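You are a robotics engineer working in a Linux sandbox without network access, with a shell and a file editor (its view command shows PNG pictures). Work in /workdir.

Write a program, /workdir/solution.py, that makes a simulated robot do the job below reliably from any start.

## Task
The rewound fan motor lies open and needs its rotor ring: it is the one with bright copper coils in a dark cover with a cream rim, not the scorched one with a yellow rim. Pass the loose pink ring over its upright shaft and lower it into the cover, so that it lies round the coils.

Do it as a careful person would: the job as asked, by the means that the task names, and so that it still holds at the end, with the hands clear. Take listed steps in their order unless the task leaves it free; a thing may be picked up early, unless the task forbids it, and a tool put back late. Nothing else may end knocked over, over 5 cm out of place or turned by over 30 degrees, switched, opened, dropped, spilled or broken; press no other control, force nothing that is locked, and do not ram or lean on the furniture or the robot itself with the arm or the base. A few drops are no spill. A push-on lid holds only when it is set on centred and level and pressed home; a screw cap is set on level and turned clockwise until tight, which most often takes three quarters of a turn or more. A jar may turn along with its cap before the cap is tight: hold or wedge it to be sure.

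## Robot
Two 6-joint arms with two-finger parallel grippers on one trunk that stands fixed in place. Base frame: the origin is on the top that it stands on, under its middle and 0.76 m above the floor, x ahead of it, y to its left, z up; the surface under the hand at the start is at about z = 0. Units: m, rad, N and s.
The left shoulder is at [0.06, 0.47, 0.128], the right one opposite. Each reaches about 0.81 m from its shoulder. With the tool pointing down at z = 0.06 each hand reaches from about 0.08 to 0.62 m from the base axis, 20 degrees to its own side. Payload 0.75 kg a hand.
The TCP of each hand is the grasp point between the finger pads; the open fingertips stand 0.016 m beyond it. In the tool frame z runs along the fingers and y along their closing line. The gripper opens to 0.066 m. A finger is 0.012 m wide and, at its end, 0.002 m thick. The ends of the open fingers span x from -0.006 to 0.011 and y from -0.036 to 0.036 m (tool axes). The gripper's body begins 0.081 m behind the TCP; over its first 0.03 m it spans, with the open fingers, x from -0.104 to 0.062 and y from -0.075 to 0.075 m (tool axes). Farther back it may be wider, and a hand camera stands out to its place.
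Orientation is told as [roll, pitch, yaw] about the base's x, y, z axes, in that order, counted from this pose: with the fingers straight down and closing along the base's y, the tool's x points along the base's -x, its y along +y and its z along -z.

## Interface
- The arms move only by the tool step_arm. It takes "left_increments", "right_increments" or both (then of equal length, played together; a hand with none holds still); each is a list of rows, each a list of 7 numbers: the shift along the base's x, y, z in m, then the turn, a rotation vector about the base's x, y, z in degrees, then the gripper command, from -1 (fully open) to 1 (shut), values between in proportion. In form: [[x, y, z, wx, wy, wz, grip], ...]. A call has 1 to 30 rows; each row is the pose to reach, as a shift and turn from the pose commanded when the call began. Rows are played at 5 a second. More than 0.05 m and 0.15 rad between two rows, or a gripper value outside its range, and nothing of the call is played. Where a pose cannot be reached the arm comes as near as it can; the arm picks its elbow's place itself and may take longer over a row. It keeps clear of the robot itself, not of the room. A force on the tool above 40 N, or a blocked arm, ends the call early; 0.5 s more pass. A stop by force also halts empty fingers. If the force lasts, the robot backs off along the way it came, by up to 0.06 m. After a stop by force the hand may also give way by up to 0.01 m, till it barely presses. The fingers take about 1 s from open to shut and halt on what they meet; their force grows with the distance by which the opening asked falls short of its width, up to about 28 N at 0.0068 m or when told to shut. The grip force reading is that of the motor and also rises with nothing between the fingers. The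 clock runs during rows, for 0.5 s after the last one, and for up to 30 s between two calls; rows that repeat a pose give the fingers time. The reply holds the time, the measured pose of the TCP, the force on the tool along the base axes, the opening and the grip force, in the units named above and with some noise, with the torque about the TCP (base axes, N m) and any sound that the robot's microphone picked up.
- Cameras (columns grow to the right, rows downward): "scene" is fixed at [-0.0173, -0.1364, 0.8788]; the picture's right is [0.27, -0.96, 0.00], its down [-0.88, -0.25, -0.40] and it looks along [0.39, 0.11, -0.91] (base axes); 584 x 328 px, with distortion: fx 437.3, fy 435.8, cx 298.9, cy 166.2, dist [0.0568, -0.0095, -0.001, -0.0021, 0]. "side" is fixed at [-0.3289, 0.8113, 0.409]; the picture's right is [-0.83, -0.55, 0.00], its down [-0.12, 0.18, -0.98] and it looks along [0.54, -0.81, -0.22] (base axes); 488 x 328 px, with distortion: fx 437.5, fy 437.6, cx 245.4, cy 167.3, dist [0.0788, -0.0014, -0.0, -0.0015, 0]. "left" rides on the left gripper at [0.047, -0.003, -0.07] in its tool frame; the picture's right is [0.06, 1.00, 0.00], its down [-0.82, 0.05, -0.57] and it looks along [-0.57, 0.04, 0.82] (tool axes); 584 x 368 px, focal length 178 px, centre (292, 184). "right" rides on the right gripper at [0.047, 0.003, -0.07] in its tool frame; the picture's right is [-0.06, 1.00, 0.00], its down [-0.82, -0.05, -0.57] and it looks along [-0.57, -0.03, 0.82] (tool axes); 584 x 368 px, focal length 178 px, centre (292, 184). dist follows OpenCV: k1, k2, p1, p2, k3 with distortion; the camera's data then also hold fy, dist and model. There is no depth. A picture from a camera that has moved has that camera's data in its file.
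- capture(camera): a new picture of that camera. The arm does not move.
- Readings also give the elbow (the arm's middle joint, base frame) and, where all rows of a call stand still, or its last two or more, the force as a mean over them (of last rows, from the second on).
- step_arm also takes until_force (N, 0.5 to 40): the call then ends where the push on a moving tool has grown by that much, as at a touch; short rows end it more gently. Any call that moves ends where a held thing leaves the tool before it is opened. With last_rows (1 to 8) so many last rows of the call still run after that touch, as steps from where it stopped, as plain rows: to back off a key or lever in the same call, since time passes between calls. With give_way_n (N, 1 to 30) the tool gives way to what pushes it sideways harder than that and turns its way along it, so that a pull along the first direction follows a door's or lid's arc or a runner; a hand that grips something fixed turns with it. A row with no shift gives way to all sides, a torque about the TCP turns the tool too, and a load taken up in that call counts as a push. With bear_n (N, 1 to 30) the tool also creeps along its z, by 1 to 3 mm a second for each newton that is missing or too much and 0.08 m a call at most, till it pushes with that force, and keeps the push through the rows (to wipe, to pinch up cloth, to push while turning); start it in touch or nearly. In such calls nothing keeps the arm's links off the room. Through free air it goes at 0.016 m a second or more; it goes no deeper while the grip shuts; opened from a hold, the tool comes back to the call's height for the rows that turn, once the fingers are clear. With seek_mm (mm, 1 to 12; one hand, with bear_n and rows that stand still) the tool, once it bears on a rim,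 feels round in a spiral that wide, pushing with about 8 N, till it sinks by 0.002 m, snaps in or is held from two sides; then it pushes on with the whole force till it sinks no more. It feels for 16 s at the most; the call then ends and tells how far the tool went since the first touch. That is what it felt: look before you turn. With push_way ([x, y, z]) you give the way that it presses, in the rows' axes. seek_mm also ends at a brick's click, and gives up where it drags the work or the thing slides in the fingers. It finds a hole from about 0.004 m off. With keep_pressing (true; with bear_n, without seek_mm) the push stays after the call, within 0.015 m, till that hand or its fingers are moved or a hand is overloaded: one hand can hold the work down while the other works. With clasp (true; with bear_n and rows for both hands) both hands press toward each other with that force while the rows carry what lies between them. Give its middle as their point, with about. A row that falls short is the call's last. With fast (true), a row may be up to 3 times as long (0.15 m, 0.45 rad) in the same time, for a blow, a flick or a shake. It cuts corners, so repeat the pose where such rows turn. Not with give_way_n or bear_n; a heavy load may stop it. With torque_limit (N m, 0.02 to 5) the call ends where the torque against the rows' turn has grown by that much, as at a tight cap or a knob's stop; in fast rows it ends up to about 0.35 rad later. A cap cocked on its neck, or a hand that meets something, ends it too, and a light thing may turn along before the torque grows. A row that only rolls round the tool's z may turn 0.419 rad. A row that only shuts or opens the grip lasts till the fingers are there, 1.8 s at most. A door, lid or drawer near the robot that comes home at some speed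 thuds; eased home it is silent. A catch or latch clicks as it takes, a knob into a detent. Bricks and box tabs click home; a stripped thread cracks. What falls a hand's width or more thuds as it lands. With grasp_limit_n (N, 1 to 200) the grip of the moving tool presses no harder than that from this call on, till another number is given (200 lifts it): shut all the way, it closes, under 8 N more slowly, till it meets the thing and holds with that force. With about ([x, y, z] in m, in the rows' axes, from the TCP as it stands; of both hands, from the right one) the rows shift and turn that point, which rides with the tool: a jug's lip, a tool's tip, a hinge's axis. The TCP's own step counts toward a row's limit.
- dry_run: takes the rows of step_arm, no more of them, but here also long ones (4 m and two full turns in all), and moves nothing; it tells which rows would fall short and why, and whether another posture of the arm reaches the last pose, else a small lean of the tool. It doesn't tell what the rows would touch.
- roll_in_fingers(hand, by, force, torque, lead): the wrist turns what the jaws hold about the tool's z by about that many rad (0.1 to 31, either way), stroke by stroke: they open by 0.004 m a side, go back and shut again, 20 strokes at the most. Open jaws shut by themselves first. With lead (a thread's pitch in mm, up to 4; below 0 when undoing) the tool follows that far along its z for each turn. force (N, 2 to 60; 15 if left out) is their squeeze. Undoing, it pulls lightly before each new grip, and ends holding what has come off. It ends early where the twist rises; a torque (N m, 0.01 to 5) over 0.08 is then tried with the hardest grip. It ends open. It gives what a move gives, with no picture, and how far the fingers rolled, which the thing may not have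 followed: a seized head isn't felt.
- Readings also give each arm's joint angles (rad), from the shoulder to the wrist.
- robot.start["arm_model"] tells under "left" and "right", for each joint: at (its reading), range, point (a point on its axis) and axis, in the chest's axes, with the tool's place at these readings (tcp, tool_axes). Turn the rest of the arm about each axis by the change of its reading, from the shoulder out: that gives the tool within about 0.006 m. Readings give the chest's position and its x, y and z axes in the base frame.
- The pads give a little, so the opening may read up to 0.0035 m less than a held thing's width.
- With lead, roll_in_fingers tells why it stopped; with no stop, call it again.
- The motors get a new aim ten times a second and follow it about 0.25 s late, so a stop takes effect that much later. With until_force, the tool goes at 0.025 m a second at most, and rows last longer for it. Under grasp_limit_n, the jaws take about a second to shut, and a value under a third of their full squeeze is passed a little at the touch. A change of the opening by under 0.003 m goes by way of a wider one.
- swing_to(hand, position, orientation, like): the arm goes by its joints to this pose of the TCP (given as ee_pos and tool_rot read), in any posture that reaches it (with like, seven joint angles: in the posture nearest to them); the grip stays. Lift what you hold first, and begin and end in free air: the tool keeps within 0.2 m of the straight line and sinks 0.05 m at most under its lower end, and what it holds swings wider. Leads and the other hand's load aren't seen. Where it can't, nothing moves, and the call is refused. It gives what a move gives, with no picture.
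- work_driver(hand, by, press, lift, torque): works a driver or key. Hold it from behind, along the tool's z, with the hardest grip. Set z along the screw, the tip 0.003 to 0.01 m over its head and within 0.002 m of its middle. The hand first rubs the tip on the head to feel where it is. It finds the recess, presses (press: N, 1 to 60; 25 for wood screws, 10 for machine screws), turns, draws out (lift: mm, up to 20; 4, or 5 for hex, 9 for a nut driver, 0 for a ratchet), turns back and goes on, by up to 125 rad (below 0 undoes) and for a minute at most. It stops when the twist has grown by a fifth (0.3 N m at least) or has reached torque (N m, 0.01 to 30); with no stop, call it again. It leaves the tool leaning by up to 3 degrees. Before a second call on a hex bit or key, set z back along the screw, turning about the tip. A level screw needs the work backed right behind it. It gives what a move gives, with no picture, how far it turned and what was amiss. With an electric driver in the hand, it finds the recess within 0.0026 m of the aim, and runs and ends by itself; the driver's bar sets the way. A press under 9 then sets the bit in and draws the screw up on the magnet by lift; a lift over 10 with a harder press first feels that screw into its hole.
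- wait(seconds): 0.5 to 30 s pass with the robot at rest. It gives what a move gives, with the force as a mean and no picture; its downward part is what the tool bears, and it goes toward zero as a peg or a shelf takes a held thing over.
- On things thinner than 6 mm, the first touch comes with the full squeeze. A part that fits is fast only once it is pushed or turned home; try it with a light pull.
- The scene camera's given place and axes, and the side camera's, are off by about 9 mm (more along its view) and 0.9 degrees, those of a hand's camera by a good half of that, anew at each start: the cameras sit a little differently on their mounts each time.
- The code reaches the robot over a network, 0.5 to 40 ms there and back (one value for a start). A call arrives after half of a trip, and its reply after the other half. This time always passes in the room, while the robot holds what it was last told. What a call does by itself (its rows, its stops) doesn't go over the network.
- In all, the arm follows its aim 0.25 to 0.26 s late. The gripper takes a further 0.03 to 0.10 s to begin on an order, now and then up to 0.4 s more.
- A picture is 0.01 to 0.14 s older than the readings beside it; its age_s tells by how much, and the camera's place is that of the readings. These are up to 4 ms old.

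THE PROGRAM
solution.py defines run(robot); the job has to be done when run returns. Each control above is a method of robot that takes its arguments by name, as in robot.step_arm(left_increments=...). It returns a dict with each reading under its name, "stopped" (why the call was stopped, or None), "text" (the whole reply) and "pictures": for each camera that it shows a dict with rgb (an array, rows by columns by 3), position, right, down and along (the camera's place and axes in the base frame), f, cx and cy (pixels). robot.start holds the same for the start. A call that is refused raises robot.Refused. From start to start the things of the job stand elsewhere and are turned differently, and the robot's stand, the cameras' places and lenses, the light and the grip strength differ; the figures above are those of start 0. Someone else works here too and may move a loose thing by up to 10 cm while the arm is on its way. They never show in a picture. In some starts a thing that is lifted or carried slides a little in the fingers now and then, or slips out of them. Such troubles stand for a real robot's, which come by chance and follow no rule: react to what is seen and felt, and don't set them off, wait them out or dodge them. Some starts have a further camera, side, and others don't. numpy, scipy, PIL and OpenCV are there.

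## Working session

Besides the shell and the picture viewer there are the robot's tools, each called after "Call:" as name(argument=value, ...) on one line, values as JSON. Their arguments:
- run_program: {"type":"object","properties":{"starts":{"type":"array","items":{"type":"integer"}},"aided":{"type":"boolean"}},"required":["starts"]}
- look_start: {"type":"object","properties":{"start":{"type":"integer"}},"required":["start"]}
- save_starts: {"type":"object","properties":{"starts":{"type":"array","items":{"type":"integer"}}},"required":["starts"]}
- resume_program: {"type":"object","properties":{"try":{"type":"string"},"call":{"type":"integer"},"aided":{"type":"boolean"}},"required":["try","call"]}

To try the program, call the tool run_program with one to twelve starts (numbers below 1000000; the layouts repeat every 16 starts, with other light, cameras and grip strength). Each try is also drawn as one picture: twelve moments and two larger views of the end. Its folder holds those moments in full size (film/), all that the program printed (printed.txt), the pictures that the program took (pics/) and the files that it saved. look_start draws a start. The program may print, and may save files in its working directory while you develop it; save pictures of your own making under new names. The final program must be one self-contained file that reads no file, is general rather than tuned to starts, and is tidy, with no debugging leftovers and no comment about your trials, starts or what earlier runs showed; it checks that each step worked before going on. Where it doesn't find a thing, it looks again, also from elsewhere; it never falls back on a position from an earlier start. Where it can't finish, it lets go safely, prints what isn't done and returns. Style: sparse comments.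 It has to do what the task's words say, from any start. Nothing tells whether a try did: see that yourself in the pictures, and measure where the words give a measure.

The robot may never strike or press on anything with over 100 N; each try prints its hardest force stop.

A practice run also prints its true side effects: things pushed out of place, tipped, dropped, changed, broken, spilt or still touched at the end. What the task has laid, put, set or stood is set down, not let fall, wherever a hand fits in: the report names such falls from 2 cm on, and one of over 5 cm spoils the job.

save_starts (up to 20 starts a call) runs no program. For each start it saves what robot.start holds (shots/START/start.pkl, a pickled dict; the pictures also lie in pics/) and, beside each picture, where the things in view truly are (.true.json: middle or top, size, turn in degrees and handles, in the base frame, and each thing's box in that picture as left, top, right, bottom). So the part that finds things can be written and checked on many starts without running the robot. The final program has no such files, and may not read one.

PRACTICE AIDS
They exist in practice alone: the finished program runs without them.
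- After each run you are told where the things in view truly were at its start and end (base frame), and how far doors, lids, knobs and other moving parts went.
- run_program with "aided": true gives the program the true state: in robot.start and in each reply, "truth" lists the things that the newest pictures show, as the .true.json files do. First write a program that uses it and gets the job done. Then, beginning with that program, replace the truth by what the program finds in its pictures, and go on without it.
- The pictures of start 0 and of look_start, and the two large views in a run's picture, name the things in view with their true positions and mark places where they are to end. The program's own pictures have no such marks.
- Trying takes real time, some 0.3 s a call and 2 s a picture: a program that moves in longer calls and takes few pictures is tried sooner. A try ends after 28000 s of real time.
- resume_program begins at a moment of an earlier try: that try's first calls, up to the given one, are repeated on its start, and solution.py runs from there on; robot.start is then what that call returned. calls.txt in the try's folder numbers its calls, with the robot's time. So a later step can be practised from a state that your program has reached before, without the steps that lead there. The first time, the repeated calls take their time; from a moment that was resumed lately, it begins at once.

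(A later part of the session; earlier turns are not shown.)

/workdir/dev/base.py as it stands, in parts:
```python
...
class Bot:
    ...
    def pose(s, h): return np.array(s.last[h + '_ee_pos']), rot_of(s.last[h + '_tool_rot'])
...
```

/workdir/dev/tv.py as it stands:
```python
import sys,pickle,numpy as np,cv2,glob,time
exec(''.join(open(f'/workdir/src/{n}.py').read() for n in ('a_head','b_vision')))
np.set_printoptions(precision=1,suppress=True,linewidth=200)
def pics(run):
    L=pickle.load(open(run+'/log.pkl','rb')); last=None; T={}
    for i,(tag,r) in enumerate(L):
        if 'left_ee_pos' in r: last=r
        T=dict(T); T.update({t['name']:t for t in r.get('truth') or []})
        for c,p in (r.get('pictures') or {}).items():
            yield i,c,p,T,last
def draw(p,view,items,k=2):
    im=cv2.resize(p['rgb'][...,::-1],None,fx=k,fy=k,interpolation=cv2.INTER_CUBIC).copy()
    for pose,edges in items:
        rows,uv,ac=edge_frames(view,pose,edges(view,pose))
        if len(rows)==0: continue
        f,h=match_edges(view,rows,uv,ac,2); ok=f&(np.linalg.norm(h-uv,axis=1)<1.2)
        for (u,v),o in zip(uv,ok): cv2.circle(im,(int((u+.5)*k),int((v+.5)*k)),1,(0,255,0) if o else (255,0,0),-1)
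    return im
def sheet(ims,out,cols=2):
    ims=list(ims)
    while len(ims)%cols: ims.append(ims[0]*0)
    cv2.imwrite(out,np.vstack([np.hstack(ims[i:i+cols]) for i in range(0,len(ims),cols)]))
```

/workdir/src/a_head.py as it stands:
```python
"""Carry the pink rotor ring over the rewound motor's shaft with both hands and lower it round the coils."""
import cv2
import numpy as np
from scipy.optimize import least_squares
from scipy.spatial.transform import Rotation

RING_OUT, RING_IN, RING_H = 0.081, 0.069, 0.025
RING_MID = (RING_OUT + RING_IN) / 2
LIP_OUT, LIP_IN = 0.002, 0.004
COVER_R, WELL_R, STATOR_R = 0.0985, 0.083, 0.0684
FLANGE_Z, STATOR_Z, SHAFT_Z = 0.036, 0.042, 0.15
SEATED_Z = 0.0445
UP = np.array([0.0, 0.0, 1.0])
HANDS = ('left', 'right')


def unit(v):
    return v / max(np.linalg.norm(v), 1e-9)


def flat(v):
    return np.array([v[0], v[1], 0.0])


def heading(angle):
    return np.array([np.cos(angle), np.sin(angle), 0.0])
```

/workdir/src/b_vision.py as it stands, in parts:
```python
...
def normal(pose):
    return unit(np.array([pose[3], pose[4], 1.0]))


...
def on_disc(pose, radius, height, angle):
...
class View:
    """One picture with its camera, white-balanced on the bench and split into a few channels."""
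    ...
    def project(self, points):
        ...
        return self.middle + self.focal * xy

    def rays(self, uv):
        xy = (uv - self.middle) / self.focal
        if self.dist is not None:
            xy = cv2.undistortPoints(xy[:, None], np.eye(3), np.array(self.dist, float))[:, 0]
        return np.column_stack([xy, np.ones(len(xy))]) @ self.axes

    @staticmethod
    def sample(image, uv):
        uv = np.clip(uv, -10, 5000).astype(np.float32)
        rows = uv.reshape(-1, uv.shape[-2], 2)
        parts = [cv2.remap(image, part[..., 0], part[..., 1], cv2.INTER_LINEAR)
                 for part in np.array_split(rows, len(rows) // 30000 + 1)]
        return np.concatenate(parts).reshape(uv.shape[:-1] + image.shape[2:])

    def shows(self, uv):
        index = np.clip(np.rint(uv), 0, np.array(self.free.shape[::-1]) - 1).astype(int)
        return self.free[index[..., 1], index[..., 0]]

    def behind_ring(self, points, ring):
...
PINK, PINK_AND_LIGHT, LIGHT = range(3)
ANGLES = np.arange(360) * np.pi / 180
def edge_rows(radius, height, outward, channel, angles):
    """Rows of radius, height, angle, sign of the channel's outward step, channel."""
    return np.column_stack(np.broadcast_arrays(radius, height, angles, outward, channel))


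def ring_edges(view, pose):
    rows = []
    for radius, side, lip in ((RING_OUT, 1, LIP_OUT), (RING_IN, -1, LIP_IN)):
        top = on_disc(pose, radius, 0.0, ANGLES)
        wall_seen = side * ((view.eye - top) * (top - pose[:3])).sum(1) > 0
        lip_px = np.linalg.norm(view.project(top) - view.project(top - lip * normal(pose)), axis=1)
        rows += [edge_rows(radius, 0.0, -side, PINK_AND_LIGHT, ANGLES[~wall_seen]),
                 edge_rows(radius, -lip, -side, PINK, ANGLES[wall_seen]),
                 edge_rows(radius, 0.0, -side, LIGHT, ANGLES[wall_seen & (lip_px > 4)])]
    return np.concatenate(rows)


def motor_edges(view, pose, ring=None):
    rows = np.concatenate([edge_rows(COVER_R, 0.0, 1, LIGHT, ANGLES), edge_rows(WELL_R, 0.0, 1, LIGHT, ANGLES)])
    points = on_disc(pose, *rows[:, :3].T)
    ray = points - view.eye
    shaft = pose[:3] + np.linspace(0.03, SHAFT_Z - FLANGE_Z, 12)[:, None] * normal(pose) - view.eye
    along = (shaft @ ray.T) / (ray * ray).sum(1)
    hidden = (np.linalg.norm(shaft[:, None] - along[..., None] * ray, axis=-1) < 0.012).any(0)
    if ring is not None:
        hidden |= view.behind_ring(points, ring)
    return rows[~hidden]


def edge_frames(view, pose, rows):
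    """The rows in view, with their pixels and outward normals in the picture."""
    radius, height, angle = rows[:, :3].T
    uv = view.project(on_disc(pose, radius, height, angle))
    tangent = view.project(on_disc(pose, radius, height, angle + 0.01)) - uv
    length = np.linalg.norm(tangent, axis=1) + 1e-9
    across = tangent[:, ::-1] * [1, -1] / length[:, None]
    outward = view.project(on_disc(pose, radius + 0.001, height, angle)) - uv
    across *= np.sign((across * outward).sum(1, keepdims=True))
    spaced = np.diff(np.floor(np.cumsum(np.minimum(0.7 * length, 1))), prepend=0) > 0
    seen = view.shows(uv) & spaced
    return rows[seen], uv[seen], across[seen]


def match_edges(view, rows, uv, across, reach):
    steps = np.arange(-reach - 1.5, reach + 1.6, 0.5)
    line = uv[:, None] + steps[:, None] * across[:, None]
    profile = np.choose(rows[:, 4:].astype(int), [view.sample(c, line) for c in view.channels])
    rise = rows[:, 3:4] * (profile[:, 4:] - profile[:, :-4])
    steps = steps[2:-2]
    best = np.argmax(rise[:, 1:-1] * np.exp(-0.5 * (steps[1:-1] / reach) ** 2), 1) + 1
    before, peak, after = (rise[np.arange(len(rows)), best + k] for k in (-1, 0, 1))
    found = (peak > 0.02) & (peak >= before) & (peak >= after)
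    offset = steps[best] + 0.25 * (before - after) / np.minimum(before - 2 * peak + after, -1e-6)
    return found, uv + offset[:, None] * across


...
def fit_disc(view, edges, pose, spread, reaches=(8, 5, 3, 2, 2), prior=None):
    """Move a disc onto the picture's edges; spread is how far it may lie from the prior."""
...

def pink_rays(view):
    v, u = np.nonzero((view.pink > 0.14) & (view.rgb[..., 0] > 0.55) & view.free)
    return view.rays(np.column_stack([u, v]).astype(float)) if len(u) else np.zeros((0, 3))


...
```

View /workdir/dev/m.png

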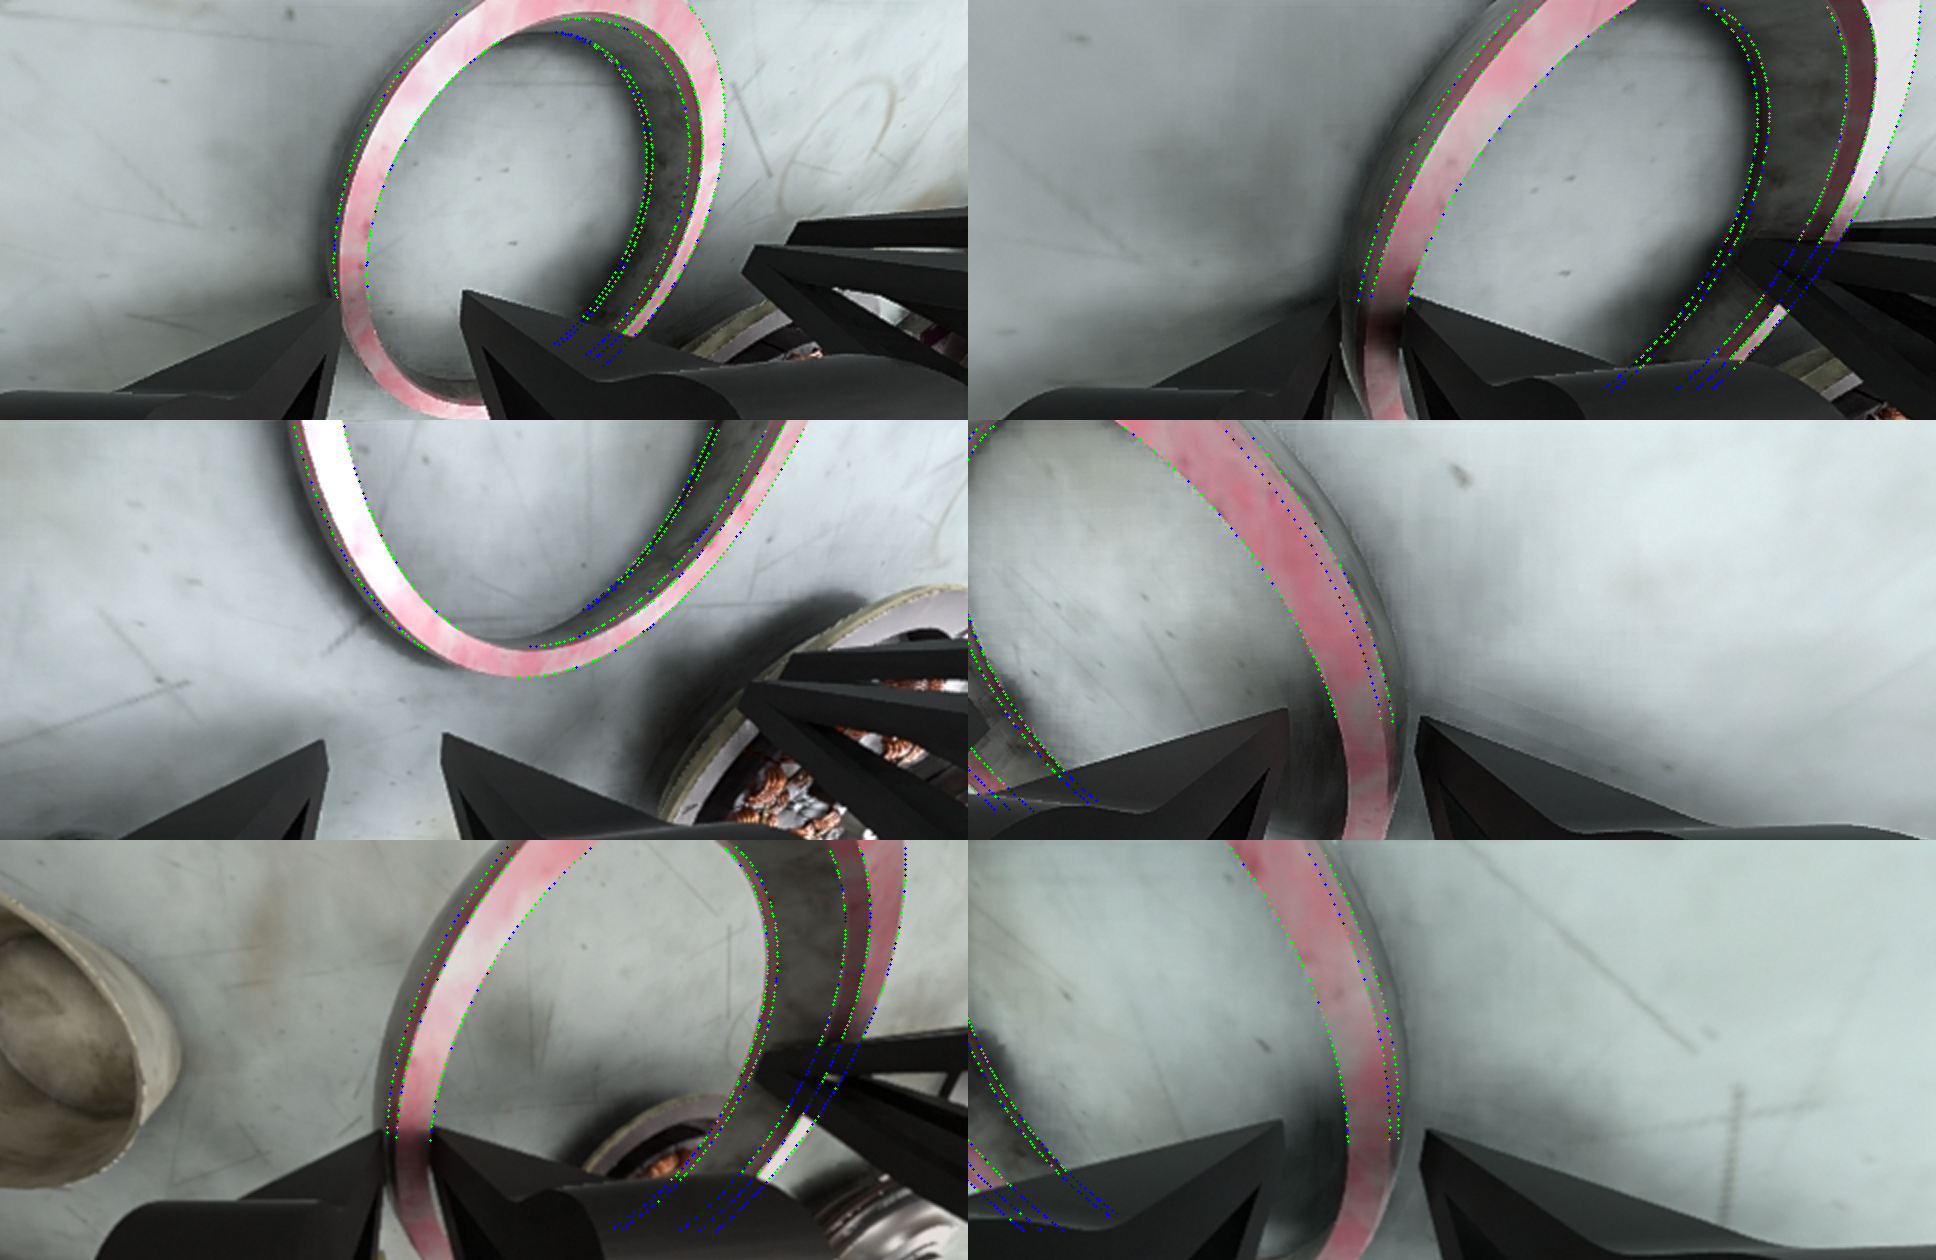

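```bash
cd /workdir; export OMP_NUM_THREADS=1 OPENBLAS_NUM_THREADS=1; python3 - <<'E'
s=open('src/a_head.py').read()
a=s.index("RING_OUT, RING_IN"); b=s.index("UP = ")
s=s[:a]+'''RING_IN, RING_MID, RING_OUT, RING_H = 0.070, 0.075, 0.081, 0.0245
# Radius and height of the circles that show on the ring, from its top face.
TOP_IN, TOP_OUT = (0.0702, 0.0), (0.0794, 0.0)
LIP_IN, LIP_OUT = (0.0698, -0.0046), (0.0805, -0.0045)
FOOT_TOP, FOOT_END = (0.0698, -0.0207), (0.0705, -0.0242)
COVER_R, WELL_R = 0.0985, 0.083
FLANGE_Z, STATOR_Z, SEATED_Z, SHAFT_Z = 0.036, 0.042, 0.0445, 0.15
'''+s[b:]
open('src/a_head.py','w').write(s)
s=open('src/b_vision.py').read()
a=s.index("def ring_edges"); b=s.index("def motor_edges")
s=s[:a]+'''def circle_frames(view, pose, radius, height, angle):
    """Pixels of points on circles, their outward normals in the picture and their spacing."""
    uv = view.project(on_disc(pose, radius, height, angle))
    tangent = view.project(on_disc(pose, radius, height, angle + ANGLES[1])) - uv
    length = np.linalg.norm(tangent, axis=1) + 1e-9
    across = tangent[:, ::-1] * [1, -1] / length[:, None]
    outward = view.project(on_disc(pose, radius + 0.001, height, angle)) - uv
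    return uv, across * np.sign((across * outward).sum(1, keepdims=True)), length


def ring_edges(view, pose):
    rows = []
    for side, top, lip in ((1, TOP_OUT, LIP_OUT), (-1, TOP_IN, LIP_IN)):
        uv, across, _ = circle_frames(view, pose, *top, ANGLES)
        lip_px = side * ((view.project(on_disc(pose, *lip, ANGLES)) - uv) * across).sum(1)
        rows += [edge_rows(*top, -side, PINK_AND_LIGHT, ANGLES[lip_px <= 0]),
                 edge_rows(*lip, -side, PINK, ANGLES[lip_px > 0]),
                 edge_rows(*top, -side, LIGHT, ANGLES[lip_px > 4])]
    wide = ANGLES[lip_px > 4]
    return np.concatenate(rows + [edge_rows(*FOOT_TOP, -1, PINK, wide), edge_rows(*FOOT_END, 1, PINK, wide)])


'''+s[b:]
a=s.index("def edge_frames"); b=s.index("def match_edges")
s=s[:a]+'''def edge_frames(view, pose, rows):
    """The rows in view, thinned to even steps in the picture."""
    uv, across, length = circle_frames(view, pose, *rows[:, :3].T)
    spaced = np.diff(np.floor(np.cumsum(np.minimum(0.4 * length, 1))), prepend=0) > 0
    seen = view.shows(uv) & spaced
    return rows[seen], uv[seen], across[seen]


'''+s[b:]
a=s.index("    def rays("); b=s.index("    @staticmethod")
s=s[:a]+s[b:]
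s=s[:s.index("def pink_rays")]+'''def probe(view, image, poses, radius, height, angles):
    uv = view.project(on_disc(poses, radius, height, angles))
    return view.sample(image, uv), view.shows(uv)


def ring_score(view, poses):
    """How much pinker than its sides the top face of each guessed ring is."""
    angles, guess = ANGLES[::9], poses.mean(0)
    face, seen = probe(view, view.pink, poses, RING_MID, 0.0, angles)
    top = on_disc(guess, RING_MID, 0.0, angles)
    facing = ((view.eye - top) * (top - guess[:3])).sum(1) / (RING_MID * np.linalg.norm(view.eye - top, axis=1))
    outside = probe(view, view.pink, poses, RING_OUT + 0.004, np.where(facing > 0.2, -0.008, 0.0), angles)[0]
    inside = probe(view, view.pink, poses, RING_IN - 0.004, np.where(facing < -0.2, -0.008, 0.0), angles)[0]
    return (seen * (face - 0.5 * (outside + inside))).mean(1) / 0.3


def motor_score(view, poses, ring=None):
    """How well each guess has a dark flange on a lighter ground and copper inside."""
    angles, guess = ANGLES[::9], poses.mean(0)
    flange = probe(view, view.light, poses, 0.091, 0.0, angles)[0]
    ground, seen = probe(view, view.light, poses, 0.105, 0.0, angles)
    coils, coils_seen = probe(view, view.copper, poses, 0.053, 0.013, angles)
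    if ring is not None:
        seen &= ~view.behind_ring(on_disc(guess, COVER_R, 0.0, angles), ring)
    return (seen * np.clip(ground - flange, -0.2, 0.5) + coils_seen * np.minimum(coils, 0.15) * 3).mean(1)


def search(view, score, prior, spread):
    """Narrow a cloud of guesses round the prior down to the one that scores best."""
    rng = np.random.default_rng(0)
    mean, cover = prior, np.diag(spread ** 2)
    for count in (4000, 1500, 1000, 1000):
        poses = rng.multivariate_normal(mean, cover, count)
        value = score(view, poses) - 0.004 * (((poses - prior) / spread) ** 2).sum(1)
        best = poses[np.argsort(-value)[:30]]
        mean, cover = best.mean(0), 1.5 * np.cov(best.T)
    return best[0]


def locate(view, score, edges, prior, spread):
    prior, spread = np.array(prior, float), np.array(spread, float)
    starts = (search(view, score, prior, spread), prior)
    return max((fit_disc(view, edges, start, spread, prior=prior) for start in starts), key=lambda fit: fit.count)


def locate_ring(view, prior, spread):
    return locate(view, ring_score, ring_edges, prior, spread)


def locate_motor(view, prior, spread, ring=None):
    return locate(view, partial(motor_score, ring=ring), partial(motor_edges, ring=ring), prior, spread)


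'''
open('src/b_vision.py','w').write(s)
s=open('src/a_head.py').read()
s=s.replace("import cv2","from functools import partial\n\nimport cv2")
open('src/a_head.py','w').write(s)
E
cat > dev/t1.py <<'E'
exec(open('/workdir/dev/tv.py').read())
ims=[]; out=[]
for i,c,p,T,last in pics(sys.argv[1]):
    if c not in HANDS or i<int(sys.argv[2]) or i>int(sys.argv[3]): continue
    v=View(p,last[c+'_opening']); t=T['old fan rotor ring']; m=T['rewound fan bottom cover']['centre']; t0=time.time()
    r=locate_ring(v,np.r_[np.array(t['centre'])+[0,0,.005],0,0],[.01,.01,.01,.08,.08]); t1=time.time()
    mo=locate_motor(v,np.r_[m[:2],FLANGE_Z-.005,0,0],[.01,.01,.008,.04,.04],r.pose); t2=time.time()
    n=normal(mo.pose); d=r.pose[:3]-0.01225*normal(r.pose)-mo.pose[:3]; h=d@n; d=d-h*n
    tr=np.array(t['centre'])-[m[0],m[1],FLANGE_Z]; e=np.r_[d[:2],h]*1e3-tr*1e3; out.append([c=='left',*e])
    print(i,c[0],'true',tr*1e3,t['tilt'],'err',e,'tilt %.1f'%np.degrees(np.arccos(n@normal(r.pose))),'ring %.2f %d'%(r.support,r.count),'motor %.2f %d'%(mo.support,mo.count),(mo.pose[:3]-[m[0],m[1],FLANGE_Z])*1e3,np.degrees(mo.pose[3:]),'%.1f %.1f'%(t1-t0,t2-t1))
    ims.append(draw(p,v,[(r.pose,ring_edges),(mo.pose,partial(motor_edges,ring=r.pose))])[:460])
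sheet(ims[::max(1,len(ims)//6)|1][:6],'dev/m.png')
out=np.array(out)
for k in (0,1): print(k,np.median(out[out[:,0]==k,1:],0))
E
time python3 dev/t1.py runs/015_start2 16 42;  python3 dev/t1.py runs/013_start9 17 60
```

```text
16 r true [  1.   1. 145.] 3 err [-0.6 -2.   5.1] tilt 3.8 ring 0.62 344 motor 0.91 191 [ -0.6  -4.1 -12.3] [0.2 2.2] 0.8 0.5
18 r true [  1.   1. 145.] 3 err [-0.7 -1.   4.8] tilt 3.7 ring 0.61 337 motor 0.88 188 [ -0.6  -4.7 -12.1] [0.3 2.2] 0.8 0.5
19 l true [  1.   1. 145.] 3 err [-1.8  6.8 -4.7] tilt 8.0 ring 0.22 123 motor 0.87 178 [10.2 -2.2 -8.2] [-1.8 -0.4] 0.8 0.6
22 r true [-1.  3. 85.] 1 err [-0.6 -2.1  4.3] tilt 1.1 ring 0.58 308 motor 0.81 199 [ -1.3  -2.4 -11.1] [0.2 2.2] 0.7 0.5
24 r true [ 1.  0. 39.] 1 err [-0.1 -1.8  3.6] tilt 0.8 ring 0.53 276 motor 0.72 170 [ -1.9  -0.8 -10.2] [0.2 2.1] 0.7 0.5
25 l true [ 1.  0. 39.] 1 err [  4.4   2.  -17.8] tilt 3.9 ring 0.15 93 motor 0.80 89 [ 4.4 -4.1 -7.2] [-0.5  0.2] 0.8 0.6
27 r true [ 1.  0. 39.] 1 err [ 0.1 -1.8  2.8] tilt 1.0 ring 0.52 273 motor 0.70 162 [ -2.2  -0.9 -10. ] [0.2 2.1] 0.7 0.5
28 l true [ 1.  0. 39.] 1 err [  4.9  -1.6 -18.8] tilt 6.8 ring 0.18 118 motor 0.82 97 [ 4.3 -4.  -5.6] [-1.1  0.6] 0.5 0.4
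30 r true [ 2.  1. 37.] 1 err [-0.6 -2.6  3.5] tilt 0.9 ring 0.54 284 motor 0.70 160 [-2.  -0.7 -9.8] [0.2 2.1] 0.6 0.5
31 l true [ 2.  1. 37.] 1 err [  4.2  -1.7 -23. ] tilt 1.5 ring 0.16 107 motor 0.87 96 [ 4.4 -4.  -7. ] [-0.5  0.1] 0.5 0.3
33 r true [ 5.  1. 29.] 1 err [ 0.2 -1.3 -0.5] tilt 3.8 ring 0.53 274 motor 0.64 70 [-1.9 -0.7 -5.7] [ 0.4 -1.2] 0.5 0.5
34 l true [ 5.  1. 29.] 1 err [  4.    4.4 -12.8] tilt 7.3 ring 0.15 96 motor 0.74 72 [ 3.6 -4.  -7.1] [-0.3  0.3] 0.5 0.3
36 r true [ 6.  1. 20.] 1 err [-0.5 -2.8  2. ] tilt 2.6 ring 0.48 247 motor 0.67 39 [-1.4  0.2 -8. ] [-0.3 -0.2] 0.5 0.4
37 l true [ 6.  1. 20.] 1 err [ 1.2  7.  -9.5] tilt 13.3 ring 0.18 103 motor 0.33 52 [ 3. -4. -3.] [-1.7  2. ] 0.6 0.4
39 r true [ 6.  1. 17.] 4 err [-1.2 -4.4 11. ] tilt 3.3 ring 0.37 171 motor 0.54 86 [ -0.9   0.  -16. ] [0.4 3.3] 0.9 0.7
40 l true [ 6.  1. 17.] 4 err [ 1.2 -2.9  1.6] tilt 3.2 ring 0.33 184 motor 0.00 0 [ 0.  0. -5.] [0. 0.] 0.6 0.3
42 r true [ 0.  1. 25.] 6 err [ 0.4 -0.4 -2.3] tilt 2.8 ring 0.48 226 motor 0.74 102 [-3.3 -1.3 -4.3] [3.  1.2] 0.9 0.7
0 [-0.5 -1.9  3.5]
1 [  4.    2.  -12.8]
17 r true [  0.   3. 139.] 5 err [-0.4 -2.4  3.9] tilt 4.7 ring 0.64 390 motor 0.87 196 [  8.3   2.3 -10.5] [-0.5  1.3] 0.7 0.5
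18 l true [  0.   3. 139.] 5 err [-0.7  1.2  5.3] tilt 5.5 ring 0.40 186 motor 0.87 184 [-8.5  5.4 -2.7] [ 0.5 -0.9] 0.8 0.4
21 r true [-2.  1. 81.] 12 err [ 3.9 -3.6 -5.5] tilt 0.6 ring 0.20 130 motor 0.84 195 [  7.1   3.3 -10.2] [-0.5  0.8] 0.6 0.3
23 r true [-1. -2. 52.] 11 err [-2.9 -3.4 -2.8] tilt 9.4 ring 0.17 94 motor 0.69 153 [ 7.3  3.7 -8.7] [-0.3  1.2] 0.6 0.4
25 r true [-1. -2. 51.] 10 err [ 3.  -4.5 -5.7] tilt 2.3 ring 0.19 123 motor 0.78 113 [ 7.4  3.9 -9.1] [-0.3  1. ] 0.6 0.4
27 r true [ 0.  1. 52.] 7 err [-1.5 -2.5 -0.6] tilt 6.8 ring 0.20 116 motor 0.71 172 [ 6.8  3.7 -9.3] [-0.4  0.8] 0.6 0.4
28 l true [ 0.  1. 52.] 7 err [-1.1  1.6  2.9] tilt 7.7 ring 0.44 233 motor 0.80 177 [-7.3  4.  -1. ] [ 0.5 -1.5] 0.5 0.5
31 r true [ 0.  2. 50.] 6 err [-1.1 -2.4  0.5] tilt 6.3 ring 0.24 147 motor 0.69 167 [ 6.8  3.7 -9.3] [-0.4  0.8] 0.8 0.4
33 r true [ 1.  2. 47.] 6 err [-0.7 -1.3  1.8] tilt 5.9 ring 0.49 299 motor 0.70 172 [ 6.9  3.9 -9. ] [-0.5  0.8] 0.6 0.5
35 r true [ 1.  2. 42.] 5 err [-0.2 -1.6  2.4] tilt 5.5 ring 0.57 354 motor 0.71 170 [ 6.8  4.1 -8.6] [-0.7  0.8] 0.9 0.4
37 r true [ 1.  2. 37.] 5 err [-0.2 -1.2  1.7] tilt 5.5 ring 0.60 373 motor 0.71 162 [ 6.6  4.1 -8.9] [-0.5  0.8] 0.7 0.6
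39 r true [ 2.  2. 31.] 5 err [-0.6 -2.1  3.1] tilt 5.1 ring 0.57 358 motor 0.81 176 [ 6.6  4.2 -8.5] [-0.6  0.8] 0.7 0.6
41 r true [ 2.  2. 26.] 5 err [-0.5 -1.5  2.6] tilt 5.0 ring 0.57 362 motor 0.76 148 [ 6.4  4.4 -8.7] [-0.7  0.7] 0.8 0.4
43 r true [ 2.  2. 22.] 5 err [-0.3 -2.1  2.4] tilt 5.0 ring 0.59 369 motor 0.79 122 [ 6.3  4.4 -8.3] [-0.7  1. ] 0.5 0.4
45 r true [ 2.  3. 16.] 5 err [-0.2 -2.7  3. ] tilt 5.0 ring 0.58 364 motor 0.73 99 [ 5.9  4.3 -8.1] [-0.9  1. ] 0.6 0.6
47 r true [ 2.  2. 12.] 5 err [ 0.4 -2.3  1.5] tilt 3.2 ring 0.51 320 motor 0.65 43 [ 5.9  4.4 -6.5] [-0.4  0.1] 0.9 0.6
48 l true [ 2.  2. 12.] 5 err [-0.7  1.7  4.4] tilt 6.4 ring 0.28 145 motor 0.65 26 [-7.   3.3 -3. ] [ 0.1 -0.3] 0.8 0.5
51 r true [ 1.  2. -4.] 0 err [-0.1 -2.5 -0.1] tilt 1.0 ring 0.40 258 motor 0.30 31 [ 6.5  4.3 -4.7] [-0.   0.3] 0.8 0.6
53 r true [ 1.  2. -4.] 0 err [-0.  -2.6  5. ] tilt 0.8 ring 0.45 242 motor 0.73 71 [ 7.   3.9 -8.9] [-0.3  1.2] 0.9 0.5
54 l true [ 1.  2. -4.] 0 err [-0.2  2.5  7.3] tilt 1.5 ring 0.33 172 motor 0.89 90 [-7.6  4.4 -2.5] [ 0.2 -0.4] 0.9 0.6
0 [-0.3 -2.4  1.7]
1 [-0.7  1.6  4.8]
real	0m22.345s
user	0m21.915s
sys	0m0.558s
```

```bash
cd /workdir; ls; ls src dev runs; wc -l src/* dev/*.py; cat src/a_head.py
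```

```text
dev
pics
runs
shots
solution.py
src
start0
dev:
an4.py
an5.py
base.py
cal.py
e1.py
e10.py
e11.py
e12.py
e13.py
e14.py
e2.py
e3.py
e4.py
e5.py
e6.py
e7.py
e8.py
e9.py
m.png
mont.py
ov.py
ov0.png
ov1.png
t1.py
t2.py
t3.py
tv.py
two.py
vis0.py
z.py
z0.png
z1.png
z2.png

runs:
002_start0
003_start0
004_start0
005_start0
006_start0
006_start1
006_start2
007_start1
008_start1
009_start1
010_start2
010_start3
010_start4
010_start5
010_start6
010_start7
011_start1
011_start6
012_start2
013_start9
014_start9
015_start2
016_start2

src:
a_head.py
b_vision.py
   31 src/a_head.py
  231 src/b_vision.py
   19 dev/an4.py
   11 dev/an5.py
   48 dev/base.py
   27 dev/cal.py
   27 dev/e1.py
   44 dev/e10.py
   25 dev/e11.py
   19 dev/e12.py
   33 dev/e13.py
   29 dev/e14.py
   23 dev/e2.py
   16 dev/e3.py
   26 dev/e4.py
   38 dev/e5.py
   40 dev/e6.py
   46 dev/e7.py
   16 dev/e8.py
   40 dev/e9.py
   11 dev/mont.py
   17 dev/ov.py
   14 dev/t1.py
   39 dev/t2.py
    9 dev/t3.py
   22 dev/tv.py
   22 dev/two.py
   70 dev/vis0.py
    8 dev/z.py
 1001 total
"""Carry the pink rotor ring over the rewound motor's shaft with both hands and lower it round the coils."""
from functools import partial

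import cv2
import numpy as np
from scipy.optimize import least_squares
from scipy.spatial.transform import Rotation

RING_IN, RING_MID, RING_OUT, RING_H = 0.070, 0.075, 0.081, 0.0245
# Radius and height of the circles that show on the ring, from its top face.
TOP_IN, TOP_OUT = (0.0702, 0.0), (0.0794, 0.0)
LIP_IN, LIP_OUT = (0.0698, -0.0046), (0.0805, -0.0045)
FOOT_TOP, FOOT_END = (0.0698, -0.0207), (0.0705, -0.0242)
COVER_R, WELL_R = 0.0985, 0.083
FLANGE_Z, STATOR_Z, SEATED_Z, SHAFT_Z = 0.036, 0.042, 0.0445, 0.15
UP = np.array([0.0, 0.0, 1.0])
HANDS = ('left', 'right')


def unit(v):
    return v / max(np.linalg.norm(v), 1e-9)


def flat(v):
    return np.array([v[0], v[1], 0.0])


def heading(angle):
    return np.array([np.cos(angle), np.sin(angle), 0.0])
```

```bash
cd /workdir; cat src/b_vision.py
```

```text
# A disc's pose is [x, y, z, nx, ny]: the middle of its top face and the slopes of its normal.

def normal(pose):
    return unit(np.array([pose[3], pose[4], 1.0]))


def disc_pose(centre, n):
    return np.array([*centre, n[0] / n[2], n[1] / n[2]])


def tilt(pose):
    return np.degrees(np.arctan(np.hypot(pose[3], pose[4])))


def on_disc(pose, radius, height, angle):
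    pose = np.asarray(pose, float)[..., None, :]
    n = np.concatenate([pose[..., 3:], np.ones_like(pose[..., :1])], -1)
    n /= np.linalg.norm(n, axis=-1, keepdims=True)
    a = np.array([1.0, 0.0, 0.0]) - n[..., :1] * n
    a /= np.linalg.norm(a, axis=-1, keepdims=True)
    radius, height, angle = (np.asarray(v)[..., None] for v in (radius, height, angle))
    return pose[..., :3] + height * n + radius * (np.cos(angle) * a + np.sin(angle) * np.cross(n, a))


class View:
    """One picture with its camera, white-balanced on the bench and split into a few channels."""

    def __init__(self, picture, opening=None):
        self.eye = np.array(picture['position'], float)
        self.axes = np.array([picture['right'], picture['down'], picture['along']], float)
        self.focal = np.array([picture['f'], picture.get('fy', picture['f'])], float)
        self.middle = np.array([picture['cx'], picture['cy']], float)
        self.dist = picture.get('dist')
        rgb = cv2.GaussianBlur(np.asarray(picture['rgb'], np.float32), (0, 0), 0.7)
        self.free = np.ones(rgb.shape[:2], bool)
        self.free[:3] = self.free[-3:] = self.free[:, :3] = self.free[:, -3:] = False
        if opening is not None:
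            v, u = np.indices(self.free.shape)
            beside = np.abs(u - self.middle[0]) - 5 * opening * self.focal[0]
            self.free[v > self.middle[1] - 34 + 0.45 * np.clip(beside - 8, 0, 100)] = False
        top, low = rgb.max(2), rgb.min(2)
        pale = (low > 0.7 * top) & (top > 0.5 * np.percentile(top, 95)) & (top < 250)
        white = np.median(rgb[pale], 0) if pale.sum() > 500 else np.full(3, 180.0)
        self.rgb = rgb / white.astype(np.float32)
        r, g, b = np.moveaxis(self.rgb, 2, 0)
        level = (r + g + b) / 3
        self.light = np.log(level + 0.15)
        self.pink = np.clip((r - g + 4 * np.minimum(b - g, 0)) / (level + 0.25), 0, 0.3)
        self.copper = np.clip(np.minimum(r - g, 2.5 * (g - b)), 0, 0.3)
        self.channels = [self.pink, self.pink + 0.12 * self.light, 0.3 * self.light]

    def project(self, points):
        d = (points - self.eye) @ self.axes.T
        xy = d[..., :2] / np.maximum(d[..., 2:], 1e-3)
        if self.dist is not None:
            k1, k2, p1, p2, k3 = self.dist
            x, y = xy[..., 0], xy[..., 1]
            r2 = np.minimum(x * x + y * y, 2.0)
            gain = 1 + r2 * (k1 + r2 * (k2 + r2 * k3))
            xy = np.stack([x * gain + 2 * p1 * x * y + p2 * (r2 + 2 * x * x),
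                           y * gain + 2 * p2 * x * y + p1 * (r2 + 2 * y * y)], -1)
        return self.middle + self.focal * xy

    @staticmethod
    def sample(image, uv):
        uv = np.clip(uv, -10, 5000).astype(np.float32)
        rows = uv.reshape(-1, uv.shape[-2], 2)
        parts = [cv2.remap(image, part[..., 0], part[..., 1], cv2.INTER_LINEAR)
                 for part in np.array_split(rows, len(rows) // 30000 + 1)]
        return np.concatenate(parts).reshape(uv.shape[:-1] + image.shape[2:])

    def shows(self, uv):
        index = np.clip(np.rint(uv), 0, np.array(self.free.shape[::-1]) - 1).astype(int)
        return self.free[index[..., 1], index[..., 0]]

    def behind_ring(self, points, ring):
        n = normal(ring)
        rise = (self.eye - ring[:3]) @ n
        drop = np.maximum((self.eye - points) @ n, 1e-4)
        share = (rise + np.linspace(0, RING_H, 9)[:, None]) / drop
        off = self.eye + share[..., None] * (points - self.eye) - ring[:3]
        radius = np.linalg.norm(off - (off @ n)[..., None] * n, axis=-1)
        return ((np.abs(radius - RING_MID) < 0.009) & (share < 1)).any(0)


PINK, PINK_AND_LIGHT, LIGHT = range(3)
ANGLES = np.arange(360) * np.pi / 180


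def edge_rows(radius, height, outward, channel, angles):
    """Rows of radius, height, angle, sign of the channel's outward step, channel."""
    return np.column_stack(np.broadcast_arrays(radius, height, angles, outward, channel))


def circle_frames(view, pose, radius, height, angle):
    """Pixels of points on circles, their outward normals in the picture and their spacing."""
    uv = view.project(on_disc(pose, radius, height, angle))
    tangent = view.project(on_disc(pose, radius, height, angle + ANGLES[1])) - uv
    length = np.linalg.norm(tangent, axis=1) + 1e-9
    across = tangent[:, ::-1] * [1, -1] / length[:, None]
    outward = view.project(on_disc(pose, radius + 0.001, height, angle)) - uv
    return uv, across * np.sign((across * outward).sum(1, keepdims=True)), length


def ring_edges(view, pose):
    rows = []
    for side, top, lip in ((1, TOP_OUT, LIP_OUT), (-1, TOP_IN, LIP_IN)):
        uv, across, _ = circle_frames(view, pose, *top, ANGLES)
        lip_px = side * ((view.project(on_disc(pose, *lip, ANGLES)) - uv) * across).sum(1)
        rows += [edge_rows(*top, -side, PINK_AND_LIGHT, ANGLES[lip_px <= 0]),
                 edge_rows(*lip, -side, PINK, ANGLES[lip_px > 0]),
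                 edge_rows(*top, -side, LIGHT, ANGLES[lip_px > 4])]
    wide = ANGLES[lip_px > 4]
    return np.concatenate(rows + [edge_rows(*FOOT_TOP, -1, PINK, wide), edge_rows(*FOOT_END, 1, PINK, wide)])


def motor_edges(view, pose, ring=None):
    rows = np.concatenate([edge_rows(COVER_R, 0.0, 1, LIGHT, ANGLES), edge_rows(WELL_R, 0.0, 1, LIGHT, ANGLES)])
    points = on_disc(pose, *rows[:, :3].T)
    ray = points - view.eye
    shaft = pose[:3] + np.linspace(0.03, SHAFT_Z - FLANGE_Z, 12)[:, None] * normal(pose) - view.eye
    along = (shaft @ ray.T) / (ray * ray).sum(1)
    hidden = (np.linalg.norm(shaft[:, None] - along[..., None] * ray, axis=-1) < 0.012).any(0)
    if ring is not None:
        hidden |= view.behind_ring(points, ring)
    return rows[~hidden]


def edge_frames(view, pose, rows):
    """The rows in view, thinned to even steps in the picture."""
    uv, across, length = circle_frames(view, pose, *rows[:, :3].T)
    spaced = np.diff(np.floor(np.cumsum(np.minimum(0.4 * length, 1))), prepend=0) > 0
    seen = view.shows(uv) & spaced
    return rows[seen], uv[seen], across[seen]


def match_edges(view, rows, uv, across, reach):
    steps = np.arange(-reach - 1.5, reach + 1.6, 0.5)
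    line = uv[:, None] + steps[:, None] * across[:, None]
    profile = np.choose(rows[:, 4:].astype(int), [view.sample(c, line) for c in view.channels])
    rise = rows[:, 3:4] * (profile[:, 4:] - profile[:, :-4])
    steps = steps[2:-2]
    best = np.argmax(rise[:, 1:-1] * np.exp(-0.5 * (steps[1:-1] / reach) ** 2), 1) + 1
    before, peak, after = (rise[np.arange(len(rows)), best + k] for k in (-1, 0, 1))
    found = (peak > 0.02) & (peak >= before) & (peak >= after)
    offset = steps[best] + 0.25 * (before - after) / np.minimum(before - 2 * peak + after, -1e-6)
    return found, uv + offset[:, None] * across


class Fit:
    def __init__(self, pose, support=0.0, count=0, info=None):
        self.pose, self.support, self.count, self.info = pose, support, count, info


def fit_disc(view, edges, pose, spread, reaches=(8, 5, 3, 2, 2), prior=None):
    """Move a disc onto the picture's edges; spread is how far it may lie from the prior."""
    pose = np.array(pose, float)
    prior = pose.copy() if prior is None else prior
    for reach in reaches:
        rows, uv, across = edge_frames(view, pose, edges(view, pose))
        if len(rows) < 20:
            return Fit(pose)
        found, hits = match_edges(view, rows, uv, across, reach)
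        soft = max(0.6, reach / 4)

        def misses(p):
            return ((view.project(on_disc(p, *rows[found, :3].T)) - hits[found]) * across[found]).sum(1)

        def cost(p):
            miss = misses(p) / soft
            return np.concatenate([0.4 * np.sign(miss) * np.sqrt(np.log1p(miss ** 2)), (p - prior) / spread])

        result = least_squares(cost, pose, x_scale=[1e-3] * 3 + [1e-2] * 2, max_nfev=15)
        pose = result.x
    count = int((np.abs(misses(pose)) < 1.2).sum())
    return Fit(pose, count / len(rows), count, result.jac.T @ result.jac)


def probe(view, image, poses, radius, height, angles):
    uv = view.project(on_disc(poses, radius, height, angles))
    return view.sample(image, uv), view.shows(uv)


def ring_score(view, poses):
    """How much pinker than its sides the top face of each guessed ring is."""
    angles, guess = ANGLES[::9], poses.mean(0)
    face, seen = probe(view, view.pink, poses, RING_MID, 0.0, angles)
    top = on_disc(guess, RING_MID, 0.0, angles)
    facing = ((view.eye - top) * (top - guess[:3])).sum(1) / (RING_MID * np.linalg.norm(view.eye - top, axis=1))
    outside = probe(view, view.pink, poses, RING_OUT + 0.004, np.where(facing > 0.2, -0.008, 0.0), angles)[0]
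    inside = probe(view, view.pink, poses, RING_IN - 0.004, np.where(facing < -0.2, -0.008, 0.0), angles)[0]
    return (seen * (face - 0.5 * (outside + inside))).mean(1) / 0.3


def motor_score(view, poses, ring=None):
    """How well each guess has a dark flange on a lighter ground and copper inside."""
    angles, guess = ANGLES[::9], poses.mean(0)
    flange = probe(view, view.light, poses, 0.091, 0.0, angles)[0]
    ground, seen = probe(view, view.light, poses, 0.105, 0.0, angles)
    coils, coils_seen = probe(view, view.copper, poses, 0.053, 0.013, angles)
    if ring is not None:
        seen &= ~view.behind_ring(on_disc(guess, COVER_R, 0.0, angles), ring)
    return (seen * np.clip(ground - flange, -0.2, 0.5) + coils_seen * np.minimum(coils, 0.15) * 3).mean(1)


def search(view, score, prior, spread):
    """Narrow a cloud of guesses round the prior down to the one that scores best."""
    rng = np.random.default_rng(0)
    mean, cover = prior, np.diag(spread ** 2)
    for count in (4000, 1500, 1000, 1000):
        poses = rng.multivariate_normal(mean, cover, count)
        value = score(view, poses) - 0.004 * (((poses - prior) / spread) ** 2).sum(1)
        best = poses[np.argsort(-value)[:30]]
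        mean, cover = best.mean(0), 1.5 * np.cov(best.T)
    return best[0]


def locate(view, score, edges, prior, spread):
    prior, spread = np.array(prior, float), np.array(spread, float)
    starts = (search(view, score, prior, spread), prior)
    return max((fit_disc(view, edges, start, spread, prior=prior) for start in starts), key=lambda fit: fit.count)


def locate_ring(view, prior, spread):
    return locate(view, ring_score, ring_edges, prior, spread)


def locate_motor(view, prior, spread, ring=None):
    return locate(view, partial(motor_score, ring=ring), partial(motor_edges, ring=ring), prior, spread)
```

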